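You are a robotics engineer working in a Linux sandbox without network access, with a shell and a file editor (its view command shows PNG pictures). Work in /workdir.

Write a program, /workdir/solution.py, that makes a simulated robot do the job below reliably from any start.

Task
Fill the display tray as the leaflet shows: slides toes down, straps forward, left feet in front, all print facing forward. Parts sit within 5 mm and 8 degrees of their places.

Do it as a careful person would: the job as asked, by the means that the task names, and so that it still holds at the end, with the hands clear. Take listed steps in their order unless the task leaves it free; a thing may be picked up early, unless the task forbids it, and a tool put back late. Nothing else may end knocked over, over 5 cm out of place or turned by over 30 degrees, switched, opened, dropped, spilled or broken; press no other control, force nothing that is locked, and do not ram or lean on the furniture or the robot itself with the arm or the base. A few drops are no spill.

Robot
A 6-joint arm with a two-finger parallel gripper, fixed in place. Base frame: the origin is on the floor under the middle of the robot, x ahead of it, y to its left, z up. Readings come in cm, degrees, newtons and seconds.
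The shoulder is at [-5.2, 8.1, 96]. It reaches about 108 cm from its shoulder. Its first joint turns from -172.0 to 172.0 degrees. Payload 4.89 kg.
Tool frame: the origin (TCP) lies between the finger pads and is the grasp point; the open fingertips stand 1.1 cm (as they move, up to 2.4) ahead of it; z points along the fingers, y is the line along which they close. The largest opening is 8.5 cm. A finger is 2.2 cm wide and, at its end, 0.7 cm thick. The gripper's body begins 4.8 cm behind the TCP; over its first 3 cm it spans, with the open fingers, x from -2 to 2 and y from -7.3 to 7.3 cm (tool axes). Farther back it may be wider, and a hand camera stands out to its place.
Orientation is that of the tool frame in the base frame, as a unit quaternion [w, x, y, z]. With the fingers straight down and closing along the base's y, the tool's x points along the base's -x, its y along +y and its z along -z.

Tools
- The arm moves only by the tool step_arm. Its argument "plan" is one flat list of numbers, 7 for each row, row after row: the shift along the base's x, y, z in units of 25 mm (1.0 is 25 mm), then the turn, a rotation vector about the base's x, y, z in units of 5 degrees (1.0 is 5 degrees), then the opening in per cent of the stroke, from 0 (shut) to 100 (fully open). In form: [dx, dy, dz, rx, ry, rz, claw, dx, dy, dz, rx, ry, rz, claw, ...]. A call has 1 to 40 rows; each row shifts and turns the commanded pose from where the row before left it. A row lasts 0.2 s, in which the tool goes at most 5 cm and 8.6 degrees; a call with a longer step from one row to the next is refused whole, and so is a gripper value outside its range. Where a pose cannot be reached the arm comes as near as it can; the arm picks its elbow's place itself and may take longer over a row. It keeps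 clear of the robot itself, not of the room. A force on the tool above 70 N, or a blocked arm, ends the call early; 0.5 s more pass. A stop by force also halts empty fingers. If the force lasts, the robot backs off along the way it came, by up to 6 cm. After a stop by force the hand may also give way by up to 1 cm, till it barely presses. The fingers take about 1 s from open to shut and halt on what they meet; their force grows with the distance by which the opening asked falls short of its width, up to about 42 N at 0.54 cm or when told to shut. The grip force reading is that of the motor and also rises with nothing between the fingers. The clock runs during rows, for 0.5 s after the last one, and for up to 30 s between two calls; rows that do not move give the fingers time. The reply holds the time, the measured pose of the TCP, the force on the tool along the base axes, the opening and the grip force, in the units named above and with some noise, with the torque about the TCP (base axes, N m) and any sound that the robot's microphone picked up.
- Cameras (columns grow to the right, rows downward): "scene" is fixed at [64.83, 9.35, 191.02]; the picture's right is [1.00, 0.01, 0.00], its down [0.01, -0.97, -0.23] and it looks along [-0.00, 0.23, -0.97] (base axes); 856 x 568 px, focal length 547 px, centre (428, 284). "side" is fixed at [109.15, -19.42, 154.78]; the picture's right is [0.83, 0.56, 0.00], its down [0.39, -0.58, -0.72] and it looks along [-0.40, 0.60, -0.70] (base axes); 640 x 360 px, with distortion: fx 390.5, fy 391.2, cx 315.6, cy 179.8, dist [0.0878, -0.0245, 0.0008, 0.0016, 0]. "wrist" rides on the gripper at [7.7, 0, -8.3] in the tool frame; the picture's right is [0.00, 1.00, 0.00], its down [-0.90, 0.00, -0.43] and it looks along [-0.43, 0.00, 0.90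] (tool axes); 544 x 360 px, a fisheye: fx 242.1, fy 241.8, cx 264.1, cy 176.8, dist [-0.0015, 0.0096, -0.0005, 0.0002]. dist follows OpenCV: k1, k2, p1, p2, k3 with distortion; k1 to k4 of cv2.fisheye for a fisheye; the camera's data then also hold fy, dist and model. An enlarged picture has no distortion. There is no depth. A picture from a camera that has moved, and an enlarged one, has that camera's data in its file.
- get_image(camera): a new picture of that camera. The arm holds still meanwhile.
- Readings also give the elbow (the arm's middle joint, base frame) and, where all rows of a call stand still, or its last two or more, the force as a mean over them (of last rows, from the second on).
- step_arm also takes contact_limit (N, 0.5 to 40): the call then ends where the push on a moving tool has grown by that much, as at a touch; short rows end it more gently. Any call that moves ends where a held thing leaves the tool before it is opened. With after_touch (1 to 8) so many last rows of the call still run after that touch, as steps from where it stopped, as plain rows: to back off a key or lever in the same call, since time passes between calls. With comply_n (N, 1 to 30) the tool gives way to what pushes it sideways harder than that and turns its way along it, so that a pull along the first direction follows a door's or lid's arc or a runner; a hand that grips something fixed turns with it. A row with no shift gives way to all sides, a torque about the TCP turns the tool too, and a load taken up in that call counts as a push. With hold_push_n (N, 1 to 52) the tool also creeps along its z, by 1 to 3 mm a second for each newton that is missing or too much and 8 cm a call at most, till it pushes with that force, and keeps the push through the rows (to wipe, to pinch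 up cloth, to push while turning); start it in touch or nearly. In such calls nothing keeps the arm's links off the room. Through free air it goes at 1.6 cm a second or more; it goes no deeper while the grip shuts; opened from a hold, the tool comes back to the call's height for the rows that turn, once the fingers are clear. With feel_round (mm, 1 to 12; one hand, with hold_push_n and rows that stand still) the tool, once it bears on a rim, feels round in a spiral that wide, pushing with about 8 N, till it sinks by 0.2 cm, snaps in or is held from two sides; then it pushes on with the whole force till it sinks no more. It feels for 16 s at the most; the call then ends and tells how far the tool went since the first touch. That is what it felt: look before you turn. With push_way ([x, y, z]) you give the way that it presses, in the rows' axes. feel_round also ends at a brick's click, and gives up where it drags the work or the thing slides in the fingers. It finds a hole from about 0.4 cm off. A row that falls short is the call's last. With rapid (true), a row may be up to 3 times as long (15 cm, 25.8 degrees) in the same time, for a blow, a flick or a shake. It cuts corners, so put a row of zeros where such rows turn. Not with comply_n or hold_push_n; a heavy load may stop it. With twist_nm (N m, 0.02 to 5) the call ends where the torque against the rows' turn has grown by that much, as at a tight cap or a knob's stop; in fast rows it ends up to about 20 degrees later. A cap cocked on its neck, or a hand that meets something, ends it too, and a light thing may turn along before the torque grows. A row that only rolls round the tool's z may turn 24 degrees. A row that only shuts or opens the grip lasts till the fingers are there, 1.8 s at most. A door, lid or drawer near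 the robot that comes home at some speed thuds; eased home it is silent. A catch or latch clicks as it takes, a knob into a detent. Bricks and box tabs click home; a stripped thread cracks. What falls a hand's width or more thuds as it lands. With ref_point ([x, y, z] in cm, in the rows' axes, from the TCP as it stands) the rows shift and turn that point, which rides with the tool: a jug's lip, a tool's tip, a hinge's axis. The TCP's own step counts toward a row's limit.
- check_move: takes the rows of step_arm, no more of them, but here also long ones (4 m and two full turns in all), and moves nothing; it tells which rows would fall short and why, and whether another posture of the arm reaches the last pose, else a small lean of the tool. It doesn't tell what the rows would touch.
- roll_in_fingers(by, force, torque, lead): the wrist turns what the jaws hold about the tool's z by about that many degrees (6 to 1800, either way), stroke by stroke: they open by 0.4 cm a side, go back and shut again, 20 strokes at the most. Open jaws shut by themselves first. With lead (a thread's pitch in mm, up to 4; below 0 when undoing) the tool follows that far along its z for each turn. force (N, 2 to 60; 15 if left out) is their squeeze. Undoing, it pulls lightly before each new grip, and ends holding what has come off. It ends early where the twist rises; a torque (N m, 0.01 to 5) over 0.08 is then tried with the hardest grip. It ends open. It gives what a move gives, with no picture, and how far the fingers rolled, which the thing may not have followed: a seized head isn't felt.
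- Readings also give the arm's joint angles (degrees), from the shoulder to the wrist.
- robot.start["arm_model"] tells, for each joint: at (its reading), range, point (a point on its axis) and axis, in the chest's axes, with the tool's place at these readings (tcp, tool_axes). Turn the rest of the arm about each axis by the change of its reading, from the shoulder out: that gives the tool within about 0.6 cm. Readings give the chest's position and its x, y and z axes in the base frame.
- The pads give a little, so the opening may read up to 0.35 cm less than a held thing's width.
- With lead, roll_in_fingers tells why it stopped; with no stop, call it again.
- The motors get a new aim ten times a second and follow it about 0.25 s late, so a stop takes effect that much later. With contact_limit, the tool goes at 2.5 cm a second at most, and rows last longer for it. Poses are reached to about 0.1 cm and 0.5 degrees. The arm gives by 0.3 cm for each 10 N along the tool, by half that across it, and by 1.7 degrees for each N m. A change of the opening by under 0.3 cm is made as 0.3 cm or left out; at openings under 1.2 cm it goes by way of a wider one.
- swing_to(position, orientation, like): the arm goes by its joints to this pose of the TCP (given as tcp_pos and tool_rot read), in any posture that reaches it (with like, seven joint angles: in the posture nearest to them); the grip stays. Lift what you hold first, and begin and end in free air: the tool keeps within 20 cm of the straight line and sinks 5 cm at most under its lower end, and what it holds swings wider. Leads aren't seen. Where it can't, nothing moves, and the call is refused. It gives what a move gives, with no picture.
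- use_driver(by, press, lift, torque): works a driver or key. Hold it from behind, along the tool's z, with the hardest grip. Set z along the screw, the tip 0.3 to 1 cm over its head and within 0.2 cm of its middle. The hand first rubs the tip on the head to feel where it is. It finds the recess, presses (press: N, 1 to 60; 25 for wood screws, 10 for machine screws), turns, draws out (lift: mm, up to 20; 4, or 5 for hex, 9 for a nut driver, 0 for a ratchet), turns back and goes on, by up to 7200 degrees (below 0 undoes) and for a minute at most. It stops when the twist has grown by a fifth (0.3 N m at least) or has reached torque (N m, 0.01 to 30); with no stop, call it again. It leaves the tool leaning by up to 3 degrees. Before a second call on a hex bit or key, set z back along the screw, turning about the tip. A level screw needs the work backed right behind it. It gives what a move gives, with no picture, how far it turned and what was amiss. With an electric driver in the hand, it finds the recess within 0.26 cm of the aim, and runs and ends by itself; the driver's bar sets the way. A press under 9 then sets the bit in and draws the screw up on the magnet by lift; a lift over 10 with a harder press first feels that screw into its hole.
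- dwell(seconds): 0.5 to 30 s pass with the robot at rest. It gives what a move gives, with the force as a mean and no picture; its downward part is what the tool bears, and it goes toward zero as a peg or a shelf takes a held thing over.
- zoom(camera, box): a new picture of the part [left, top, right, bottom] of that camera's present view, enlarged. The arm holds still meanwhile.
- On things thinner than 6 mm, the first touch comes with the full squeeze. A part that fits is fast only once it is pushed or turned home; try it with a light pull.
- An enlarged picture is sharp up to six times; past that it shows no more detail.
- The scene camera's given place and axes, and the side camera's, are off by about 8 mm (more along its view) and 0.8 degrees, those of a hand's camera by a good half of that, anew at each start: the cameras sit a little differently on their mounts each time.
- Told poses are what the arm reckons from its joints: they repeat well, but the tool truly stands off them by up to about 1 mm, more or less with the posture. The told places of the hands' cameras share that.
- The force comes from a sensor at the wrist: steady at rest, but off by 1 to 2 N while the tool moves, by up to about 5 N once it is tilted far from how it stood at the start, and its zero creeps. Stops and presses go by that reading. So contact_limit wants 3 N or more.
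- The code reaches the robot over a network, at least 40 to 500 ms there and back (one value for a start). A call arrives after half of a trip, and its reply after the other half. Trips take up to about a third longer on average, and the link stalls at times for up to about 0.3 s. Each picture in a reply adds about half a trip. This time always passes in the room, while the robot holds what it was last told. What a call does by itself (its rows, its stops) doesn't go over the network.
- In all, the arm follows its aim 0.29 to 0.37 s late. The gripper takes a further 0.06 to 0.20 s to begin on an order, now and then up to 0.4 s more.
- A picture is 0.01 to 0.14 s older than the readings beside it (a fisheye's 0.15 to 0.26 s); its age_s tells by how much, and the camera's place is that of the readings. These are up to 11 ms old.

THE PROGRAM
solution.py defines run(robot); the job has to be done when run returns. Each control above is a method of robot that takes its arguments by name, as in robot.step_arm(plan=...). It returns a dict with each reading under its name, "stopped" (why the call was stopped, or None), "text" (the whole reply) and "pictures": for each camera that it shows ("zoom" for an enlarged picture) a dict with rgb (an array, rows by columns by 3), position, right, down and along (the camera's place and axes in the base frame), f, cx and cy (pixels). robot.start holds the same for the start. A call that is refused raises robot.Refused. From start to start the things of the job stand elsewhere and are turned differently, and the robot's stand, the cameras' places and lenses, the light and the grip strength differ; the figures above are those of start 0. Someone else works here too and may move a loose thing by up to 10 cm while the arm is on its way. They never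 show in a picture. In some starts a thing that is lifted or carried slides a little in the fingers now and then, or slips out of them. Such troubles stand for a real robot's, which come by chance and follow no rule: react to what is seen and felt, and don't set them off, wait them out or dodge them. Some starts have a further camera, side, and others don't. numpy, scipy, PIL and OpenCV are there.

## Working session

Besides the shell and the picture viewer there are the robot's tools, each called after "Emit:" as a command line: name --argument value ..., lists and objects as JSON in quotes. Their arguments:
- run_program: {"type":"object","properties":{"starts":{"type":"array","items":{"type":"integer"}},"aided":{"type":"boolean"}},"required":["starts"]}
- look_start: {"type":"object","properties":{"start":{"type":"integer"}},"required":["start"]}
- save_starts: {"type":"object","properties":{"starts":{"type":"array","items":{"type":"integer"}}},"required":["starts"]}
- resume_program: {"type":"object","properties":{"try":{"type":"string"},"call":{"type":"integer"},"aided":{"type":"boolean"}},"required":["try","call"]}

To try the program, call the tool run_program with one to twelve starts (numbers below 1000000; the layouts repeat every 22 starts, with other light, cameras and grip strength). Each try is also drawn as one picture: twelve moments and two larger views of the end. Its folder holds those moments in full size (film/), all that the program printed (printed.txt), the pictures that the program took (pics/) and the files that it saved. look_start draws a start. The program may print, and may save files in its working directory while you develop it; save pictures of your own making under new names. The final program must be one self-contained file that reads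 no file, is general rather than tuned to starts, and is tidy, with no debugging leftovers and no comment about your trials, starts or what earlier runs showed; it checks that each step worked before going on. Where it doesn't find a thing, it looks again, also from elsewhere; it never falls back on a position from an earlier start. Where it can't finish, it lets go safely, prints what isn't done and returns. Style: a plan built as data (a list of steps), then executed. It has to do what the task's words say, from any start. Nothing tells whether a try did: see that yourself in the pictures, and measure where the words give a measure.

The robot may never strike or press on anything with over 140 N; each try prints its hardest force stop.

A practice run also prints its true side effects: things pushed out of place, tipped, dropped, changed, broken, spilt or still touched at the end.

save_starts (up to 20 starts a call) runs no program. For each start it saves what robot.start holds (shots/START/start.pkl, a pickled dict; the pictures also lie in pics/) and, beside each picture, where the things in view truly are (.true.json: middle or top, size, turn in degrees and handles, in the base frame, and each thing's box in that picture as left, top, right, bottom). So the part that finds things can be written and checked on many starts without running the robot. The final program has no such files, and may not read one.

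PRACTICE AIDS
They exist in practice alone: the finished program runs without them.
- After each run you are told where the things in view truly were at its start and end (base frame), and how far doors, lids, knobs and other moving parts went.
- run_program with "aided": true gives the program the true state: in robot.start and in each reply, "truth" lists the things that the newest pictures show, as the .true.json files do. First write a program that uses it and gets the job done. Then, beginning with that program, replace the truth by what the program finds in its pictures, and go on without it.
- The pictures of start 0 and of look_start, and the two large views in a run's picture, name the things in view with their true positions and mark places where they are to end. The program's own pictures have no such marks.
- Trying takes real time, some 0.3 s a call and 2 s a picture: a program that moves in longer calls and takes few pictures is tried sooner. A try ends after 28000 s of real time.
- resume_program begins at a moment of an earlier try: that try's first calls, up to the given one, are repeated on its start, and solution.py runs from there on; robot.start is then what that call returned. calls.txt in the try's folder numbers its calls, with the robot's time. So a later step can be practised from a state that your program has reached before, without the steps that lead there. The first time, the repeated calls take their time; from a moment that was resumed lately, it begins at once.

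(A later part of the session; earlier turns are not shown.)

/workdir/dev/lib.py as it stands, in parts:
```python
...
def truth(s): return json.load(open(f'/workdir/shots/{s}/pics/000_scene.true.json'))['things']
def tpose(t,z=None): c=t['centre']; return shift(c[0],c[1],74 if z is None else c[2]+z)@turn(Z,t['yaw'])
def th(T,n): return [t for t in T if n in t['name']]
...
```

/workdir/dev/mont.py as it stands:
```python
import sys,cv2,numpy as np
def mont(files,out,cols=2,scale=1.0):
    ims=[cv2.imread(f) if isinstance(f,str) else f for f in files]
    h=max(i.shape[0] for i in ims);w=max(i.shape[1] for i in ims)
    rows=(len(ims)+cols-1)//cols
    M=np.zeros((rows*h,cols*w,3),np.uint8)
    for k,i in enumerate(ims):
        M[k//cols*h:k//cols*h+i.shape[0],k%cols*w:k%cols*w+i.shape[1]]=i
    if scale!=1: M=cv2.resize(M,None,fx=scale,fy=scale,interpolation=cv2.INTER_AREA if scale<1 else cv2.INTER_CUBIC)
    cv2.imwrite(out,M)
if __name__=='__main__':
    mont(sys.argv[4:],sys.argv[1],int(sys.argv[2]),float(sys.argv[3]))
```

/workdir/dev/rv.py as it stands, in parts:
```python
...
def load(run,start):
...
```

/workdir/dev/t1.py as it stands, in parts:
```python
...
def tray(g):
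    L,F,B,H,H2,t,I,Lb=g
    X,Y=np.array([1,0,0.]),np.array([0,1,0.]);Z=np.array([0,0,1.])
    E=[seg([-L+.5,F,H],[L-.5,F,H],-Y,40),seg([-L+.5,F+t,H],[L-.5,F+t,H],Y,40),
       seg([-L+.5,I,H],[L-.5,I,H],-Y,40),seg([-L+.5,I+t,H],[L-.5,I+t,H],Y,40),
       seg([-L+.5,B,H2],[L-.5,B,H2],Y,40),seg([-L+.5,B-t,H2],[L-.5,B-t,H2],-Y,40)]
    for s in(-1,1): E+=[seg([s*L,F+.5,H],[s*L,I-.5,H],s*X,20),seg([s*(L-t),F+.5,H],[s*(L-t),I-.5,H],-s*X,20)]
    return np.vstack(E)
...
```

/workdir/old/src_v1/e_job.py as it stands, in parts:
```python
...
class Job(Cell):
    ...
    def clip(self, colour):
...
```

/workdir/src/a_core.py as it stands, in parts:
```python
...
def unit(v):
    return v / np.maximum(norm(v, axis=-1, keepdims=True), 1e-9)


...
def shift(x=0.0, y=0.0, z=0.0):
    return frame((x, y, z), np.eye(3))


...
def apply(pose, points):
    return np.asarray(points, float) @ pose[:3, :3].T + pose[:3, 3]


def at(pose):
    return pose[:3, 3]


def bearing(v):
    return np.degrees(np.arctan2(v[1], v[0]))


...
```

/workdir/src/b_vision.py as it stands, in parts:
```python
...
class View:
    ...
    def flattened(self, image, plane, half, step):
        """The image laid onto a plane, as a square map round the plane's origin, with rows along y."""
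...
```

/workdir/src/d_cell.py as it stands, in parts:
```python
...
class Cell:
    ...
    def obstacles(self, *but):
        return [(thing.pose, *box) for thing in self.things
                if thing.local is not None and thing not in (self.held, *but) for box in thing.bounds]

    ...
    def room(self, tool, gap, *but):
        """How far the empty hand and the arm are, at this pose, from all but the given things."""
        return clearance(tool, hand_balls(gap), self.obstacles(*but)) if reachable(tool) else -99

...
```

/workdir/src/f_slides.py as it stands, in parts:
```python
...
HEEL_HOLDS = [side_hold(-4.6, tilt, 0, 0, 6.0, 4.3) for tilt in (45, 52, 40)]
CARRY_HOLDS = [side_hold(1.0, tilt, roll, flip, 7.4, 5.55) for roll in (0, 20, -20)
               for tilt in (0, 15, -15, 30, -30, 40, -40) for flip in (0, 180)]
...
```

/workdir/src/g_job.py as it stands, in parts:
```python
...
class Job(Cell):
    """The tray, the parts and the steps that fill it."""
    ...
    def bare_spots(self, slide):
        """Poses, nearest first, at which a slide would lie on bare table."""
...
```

View /workdir/v/a.png

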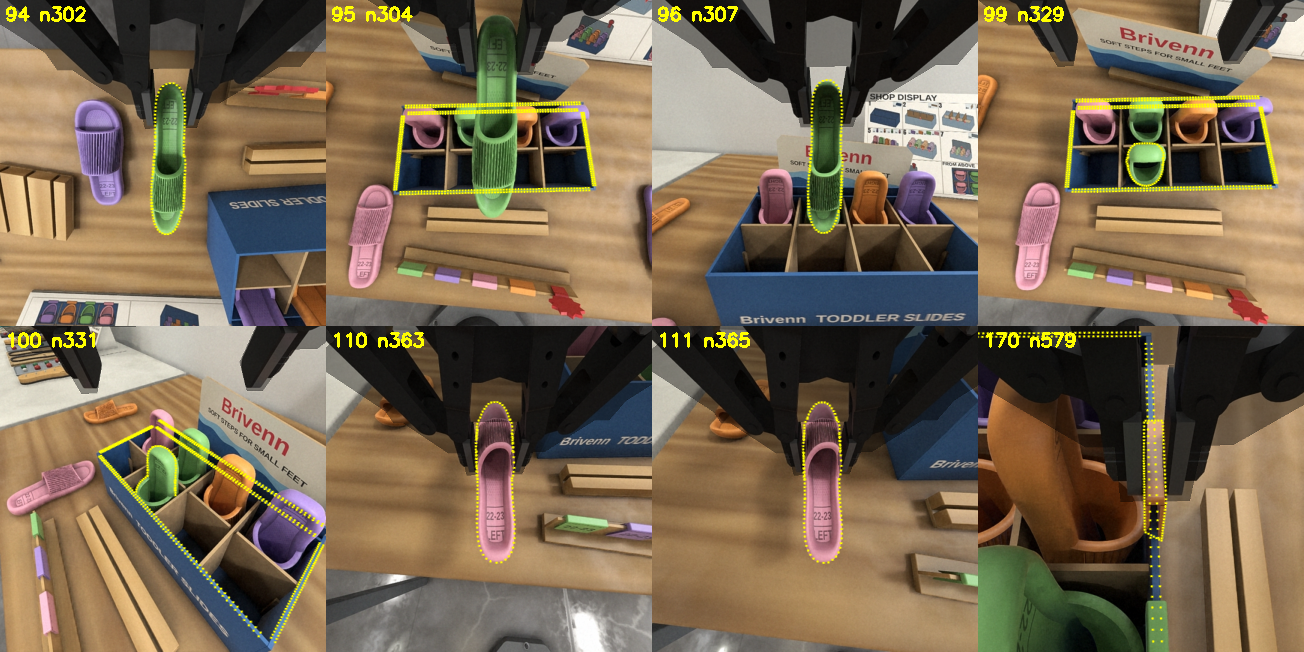

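```bash
cd /workdir && cat > dev/st.py <<'E'
exec(open('/workdir/dev/rv.py').read().split("if __name__")[0])
np.set_printoptions(suppress=True,precision=2,linewidth=200)
class FakeRobot:
    start=dict(tool_rot=[0,0,1,0],tcp_pos=[19,41,108],width=8.5,wrist_force=[0,0,0],stopped=None)
def state(run,start,n):
    D,view=load(run,start); S=pickle.load(open(f'/workdir/runs/{int(run):03d}_start{start}/state_{n:04d}.pkl','rb'))
    j=Job(FakeRobot())
    for t,(b,l) in zip(j.things,S['things']): t.base=None if b is None else j.arm if b==-1 else j.things[b]; t.local=l
    j.wrist.error,j.wrist.gain=S['cam']; j.overview=[view(k) for k in S['overview']]
    return j,D,view
E
cat > dev/t21.py <<'E'
exec(open('/workdir/dev/st.py').read())
j,D,view=state(15,5,160)
s=j.parts['pink right slide']
t=time.time(); spots=list(j.bare_spots(s)); print(len(spots),time.time()-t)
t=time.time(); ok=[p for p in spots if s.room(HEEL_HOLDS[0],p)>1.5]; print(len(ok),time.time()-t)
for k,h in enumerate(CARRY_HOLDS):
    r=s.room(h,s.pose)
    if r>-1: print(k,round(r,2),sum(s.room(h,p)>1.2 for p in ok))
half, step, plane = 140, 0.5, shift(*at(j.tray.pose))
im=np.dstack([sum(v.flattened(v.rgb[...,c]*v.free,plane,280,.25) for v in j.overview) for c in (2,1,0)])/np.maximum(sum(v.flattened(v.free.astype(np.float32),plane,280,.25) for v in j.overview),1)[...,None]
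im=np.ascontiguousarray(im.astype(np.uint8))
px=lambda p:tuple(int(v) for v in (p-at(plane))[:2]/.25+280)
for p in spots: cv2.circle(im,px(at(p)),1,(0,0,255),-1)
for p in ok: cv2.line(im,px(at(p)),px(apply(p,(0,1.4,0))),(0,255,0),1)
for pose,lo,hi in j.obstacles():
    c=apply(pose,[(lo[0],lo[1],hi[2]),(hi[0],lo[1],hi[2]),(hi[0],hi[1],hi[2]),(lo[0],hi[1],hi[2])]); cv2.polylines(im,[np.array([px(p) for p in c])],True,(255,255,0))
cv2.imwrite('v/a.png',cv2.resize(im[::-1],None,fx=1.6,fy=1.6))
E
python3 dev/t21.py
```

```text
272 0.7686998844146729
25 0.20874428749084473
0 0.59 0
1 0.59 0
2 0.58 3
3 0.58 3
4 0.67 0
5 0.67 0
6 0.45 9
7 0.45 9
8 0.65 0
9 0.85 0
13 1.23 0
16 -0.98 5
17 -0.98 5
18 -0.95 0
19 -0.95 0
22 -0.1 0
23 -0.1 0
26 -0.9 0
27 0.6 0
28 2.8 0
29 2.8 0
30 2.71 0
31 2.71 0
32 2.48 0
33 2.48 0
36 0.82 0
37 1.9 0
41 1.47 1
```

View /workdir/v/a.png

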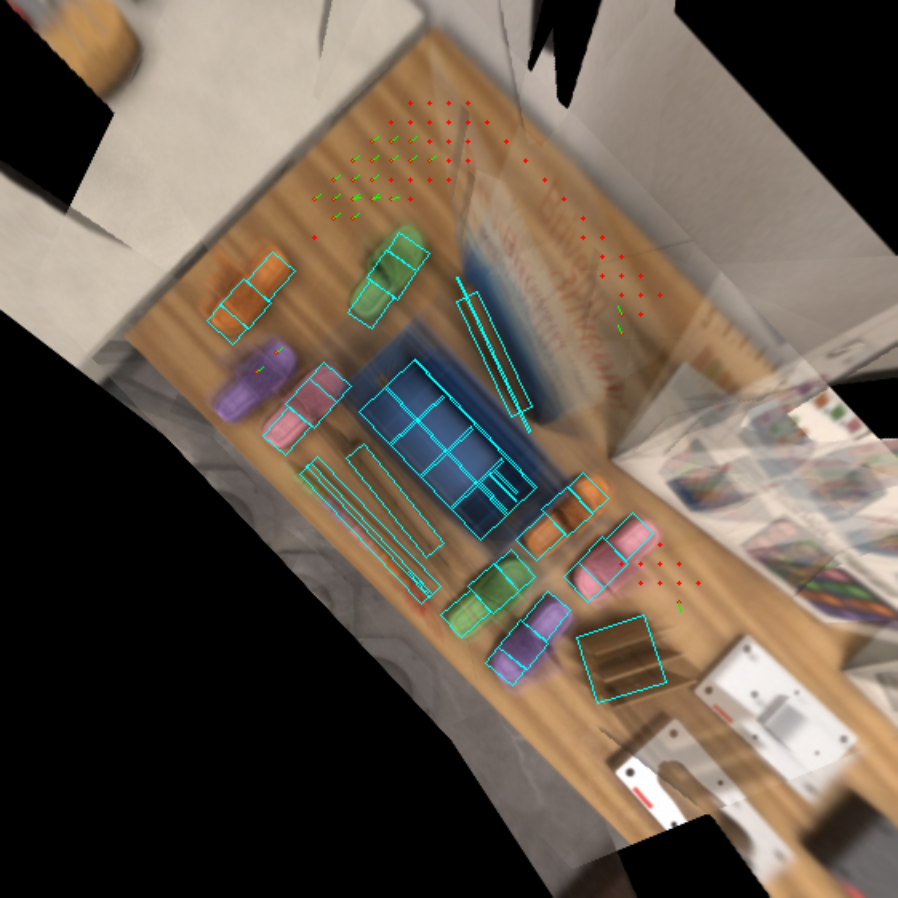

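```bash
cd /workdir && cat dev/mont.py dev/ds.py && cat > dev/t22.py <<'E'
exec(open('/workdir/dev/lib.py').read())
from mont import mont
ims=[cv2.resize(cv2.imread(f'shots/{s}/pics/000_scene.png'),None,fx=.5,fy=.5,interpolation=cv2.INTER_AREA) for s in (0,2,4,5,6,7,9,11,13,15,17,19)]
mont(ims,'v/a.png',3)
E
python3 dev/t22.py
```

```text
import sys,cv2,numpy as np
def mont(files,out,cols=2,scale=1.0):
    ims=[cv2.imread(f) if isinstance(f,str) else f for f in files]
    h=max(i.shape[0] for i in ims);w=max(i.shape[1] for i in ims)
    rows=(len(ims)+cols-1)//cols
    M=np.zeros((rows*h,cols*w,3),np.uint8)
    for k,i in enumerate(ims):
        M[k//cols*h:k//cols*h+i.shape[0],k%cols*w:k%cols*w+i.shape[1]]=i
    if scale!=1: M=cv2.resize(M,None,fx=scale,fy=scale,interpolation=cv2.INTER_AREA if scale<1 else cv2.INTER_CUBIC)
    cv2.imwrite(out,M)
if __name__=='__main__':
    mont(sys.argv[4:],sys.argv[1],int(sys.argv[2]),float(sys.argv[3]))
import sys,pickle,glob,cv2,numpy as np
sys.path.insert(0,'/workdir/dev'); sys.path.insert(0,'/workdir')
from mont import mont
np.set_printoptions(suppress=True,linewidth=200,precision=3)
STARTS=[1,2,3,6,7,9,12,16]
def data(s): return pickle.load(open(f'/workdir/runs/009_start{s}/data.pkl','rb'))
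def bgr(p): return np.ascontiguousarray(p['rgb'][::-1,::-1,::-1])
```

View /workdir/v/a.png

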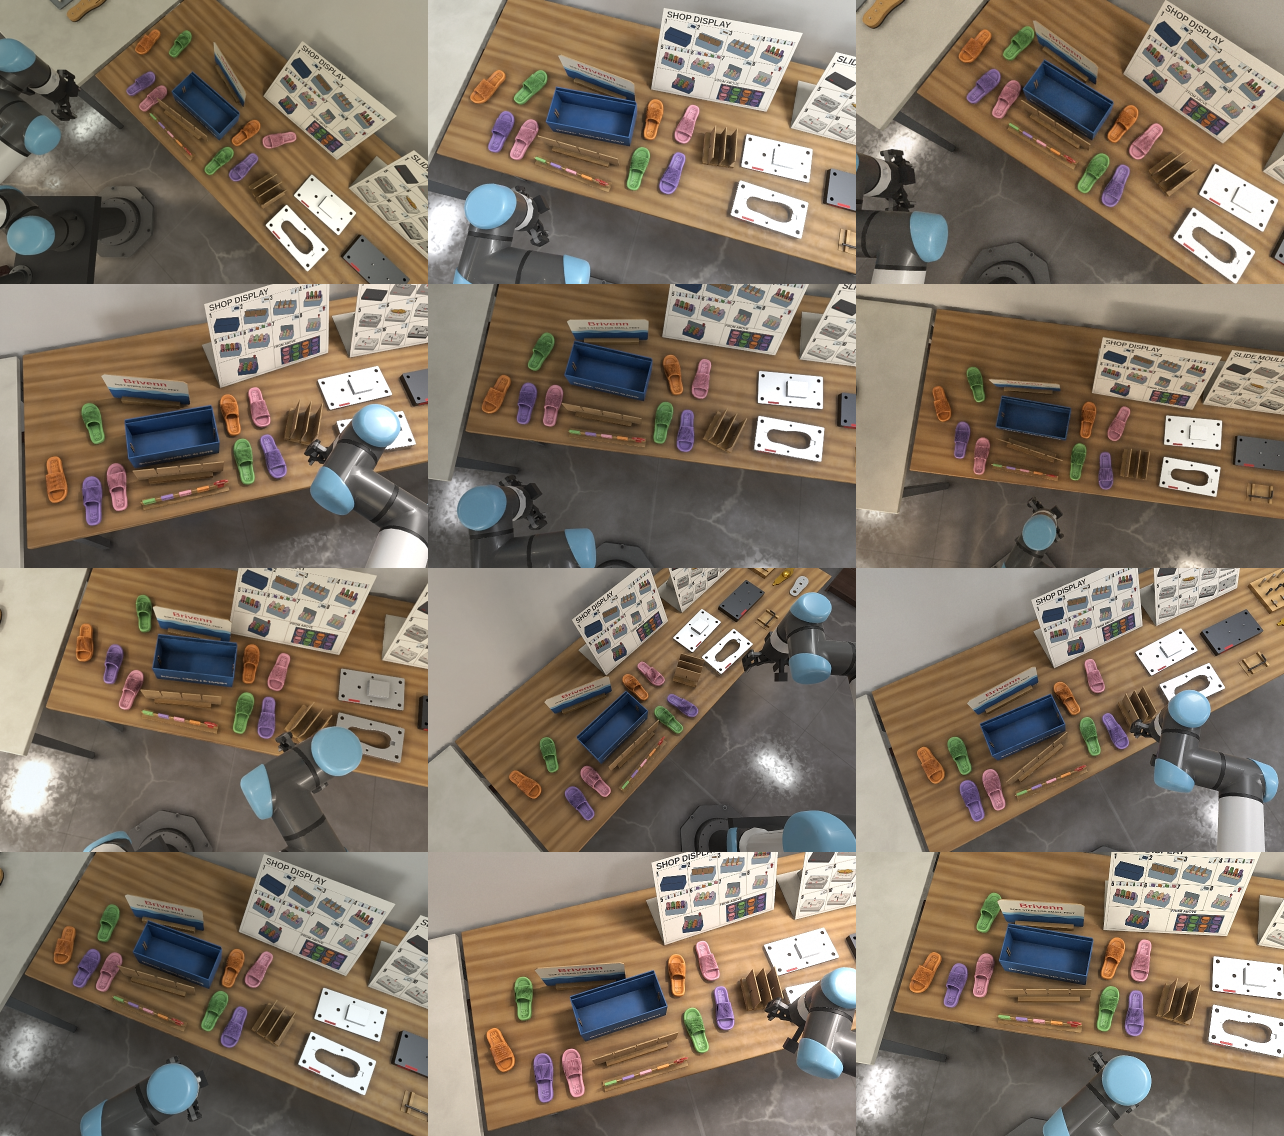

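```bash
cd /workdir && cat > dev/t23.py <<'E'
exec(open('/workdir/dev/st.py').read())
j,D,view=state(15,5,160)
ims=[]
for v in j.overview:
    print(v.k,at(v.pose),v.rgb.shape)
    im=np.ascontiguousarray(v.rgb[...,::-1].clip(0,255).astype(np.uint8)); cv2.putText(im,str(v.k),(5,20),0,.6,(0,255,255),2); ims.append(im)
mont([ims[k] for k in (0,4,5,6)],'v/a.png',2)
E
python3 dev/t23.py
```

```text
Traceback (most recent call last):
  File "/workdir/dev/t23.py", line 5, in <module>
    print(v.k,at(v.pose),v.rgb.shape)
          ^^^
AttributeError: 'View' object has no attribute 'k'
```

View /workdir/v/a.png

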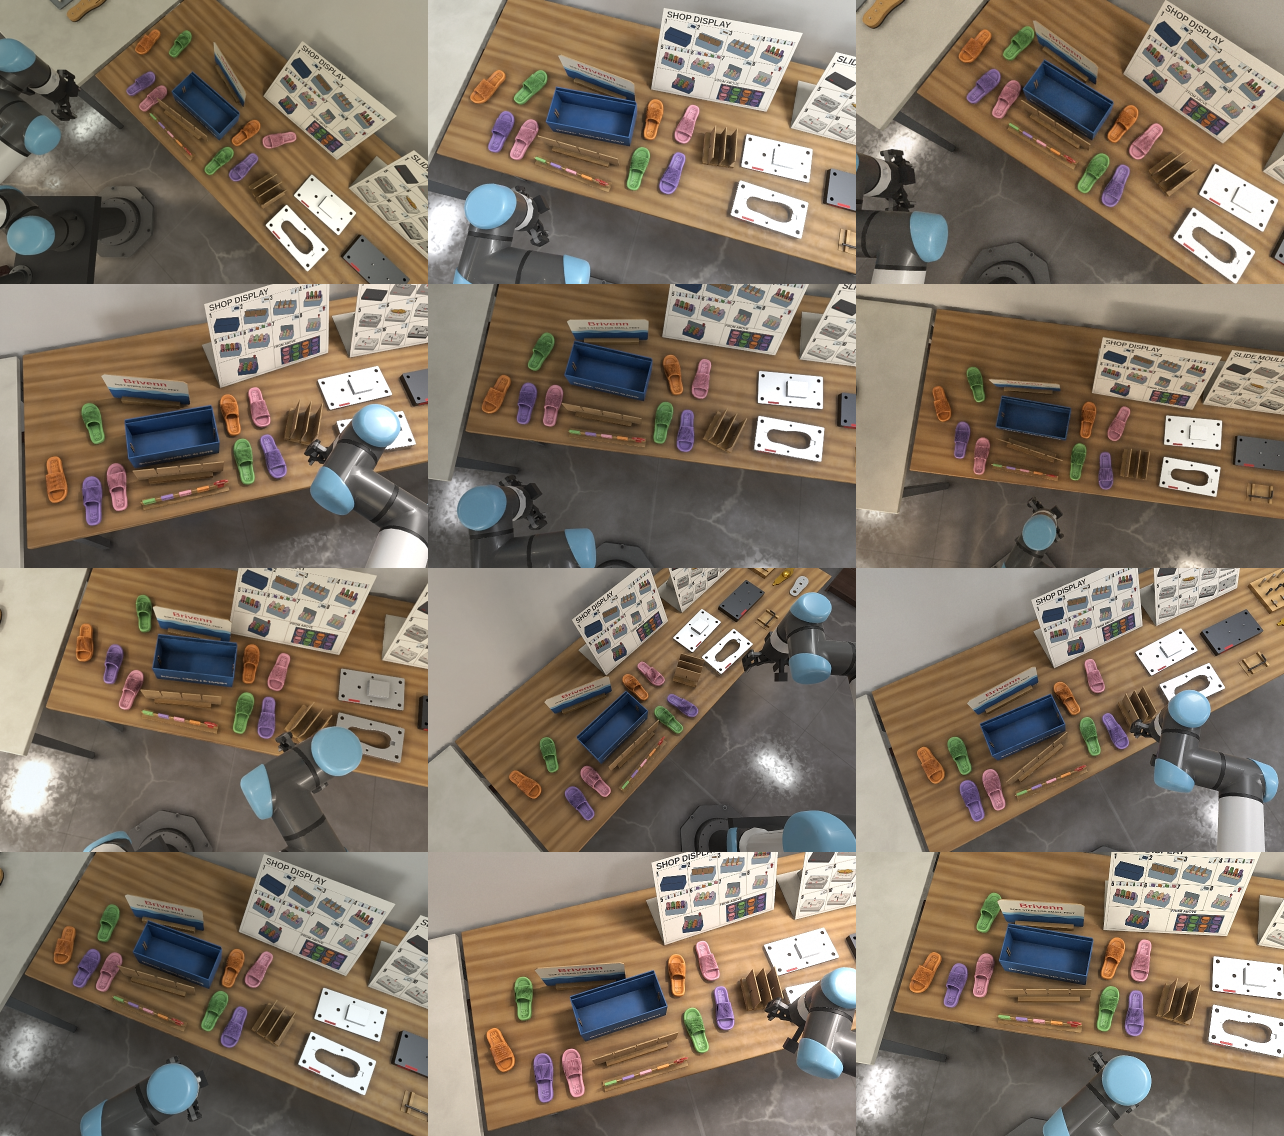

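```bash
cd /workdir && cat > dev/t23.py <<'E'
exec(open('/workdir/dev/lib.py').read())
for s,C in ((0,[(265,92),(338,158),(303,42),(396,117)]),(2,[(222,95),(340,110),(234,8),(374,33)]),(4,[(267,74),(373,143),(307,1),(427,83)]),(15,[(254,73),(348,122),(266,3),(377,50)])):
    c=json.load(open(f'shots/{s}/pics/000_scene.json')); P=np.array(c['position']); R=np.array([c[k] for k in('right','down','along')]).T
    rays=[R@np.array([(2*u-c['cx'])/c['f'],(2*v-c['cy'])/c['f'],1]) for u,v in C]
    b=[P+r*(74-P[2])/r[2] for r in rays[:2]]; ex=unit(b[1]-b[0]); ey=np.cross(Z,ex)
    t=[P+r*((q-P)@ex)/(r@ex) for r,q in zip(rays[2:],b)]
    tr=tpose(th(truth(s),'display tray')[0])
    print(s,'w',norm(b[1]-b[0]).round(1),'yaw',round(bearing(ex)),[np.array([(p-q)@ey,(p-q)[2]]).round(1) for p,q in zip(t,b)],'BL in tray',apply(inv(tr),b[0]), round(bearing(ex)-bearing(tr[:3,0])))
E
python3 dev/t23.py; python3 dev/rv.py 15 5 3 0.8 0 1p 2p 6p 7p 8p 0p
```

```text
0 w 43.2 yaw -45 [array([15.7, 22.5]), array([14.5, 25.3])] BL in tray [13.654 26.234 -0.   ] -2
2 w 43.1 yaw -36 [array([34.3,  4.8]), array([13.6, 27.6])] BL in tray [14.683 14.444  0.   ] 5
4 w 43.9 yaw -47 [array([14.8, 25.2]), array([18.5, 16.7])] BL in tray [ 9.186 22.467  0.   ] -2
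15 w 38.5 yaw -53 [array([-4.6, 45. ]), array([ 43.4, -14.3])] BL in tray [19.497 22.4    0.   ] -9
```

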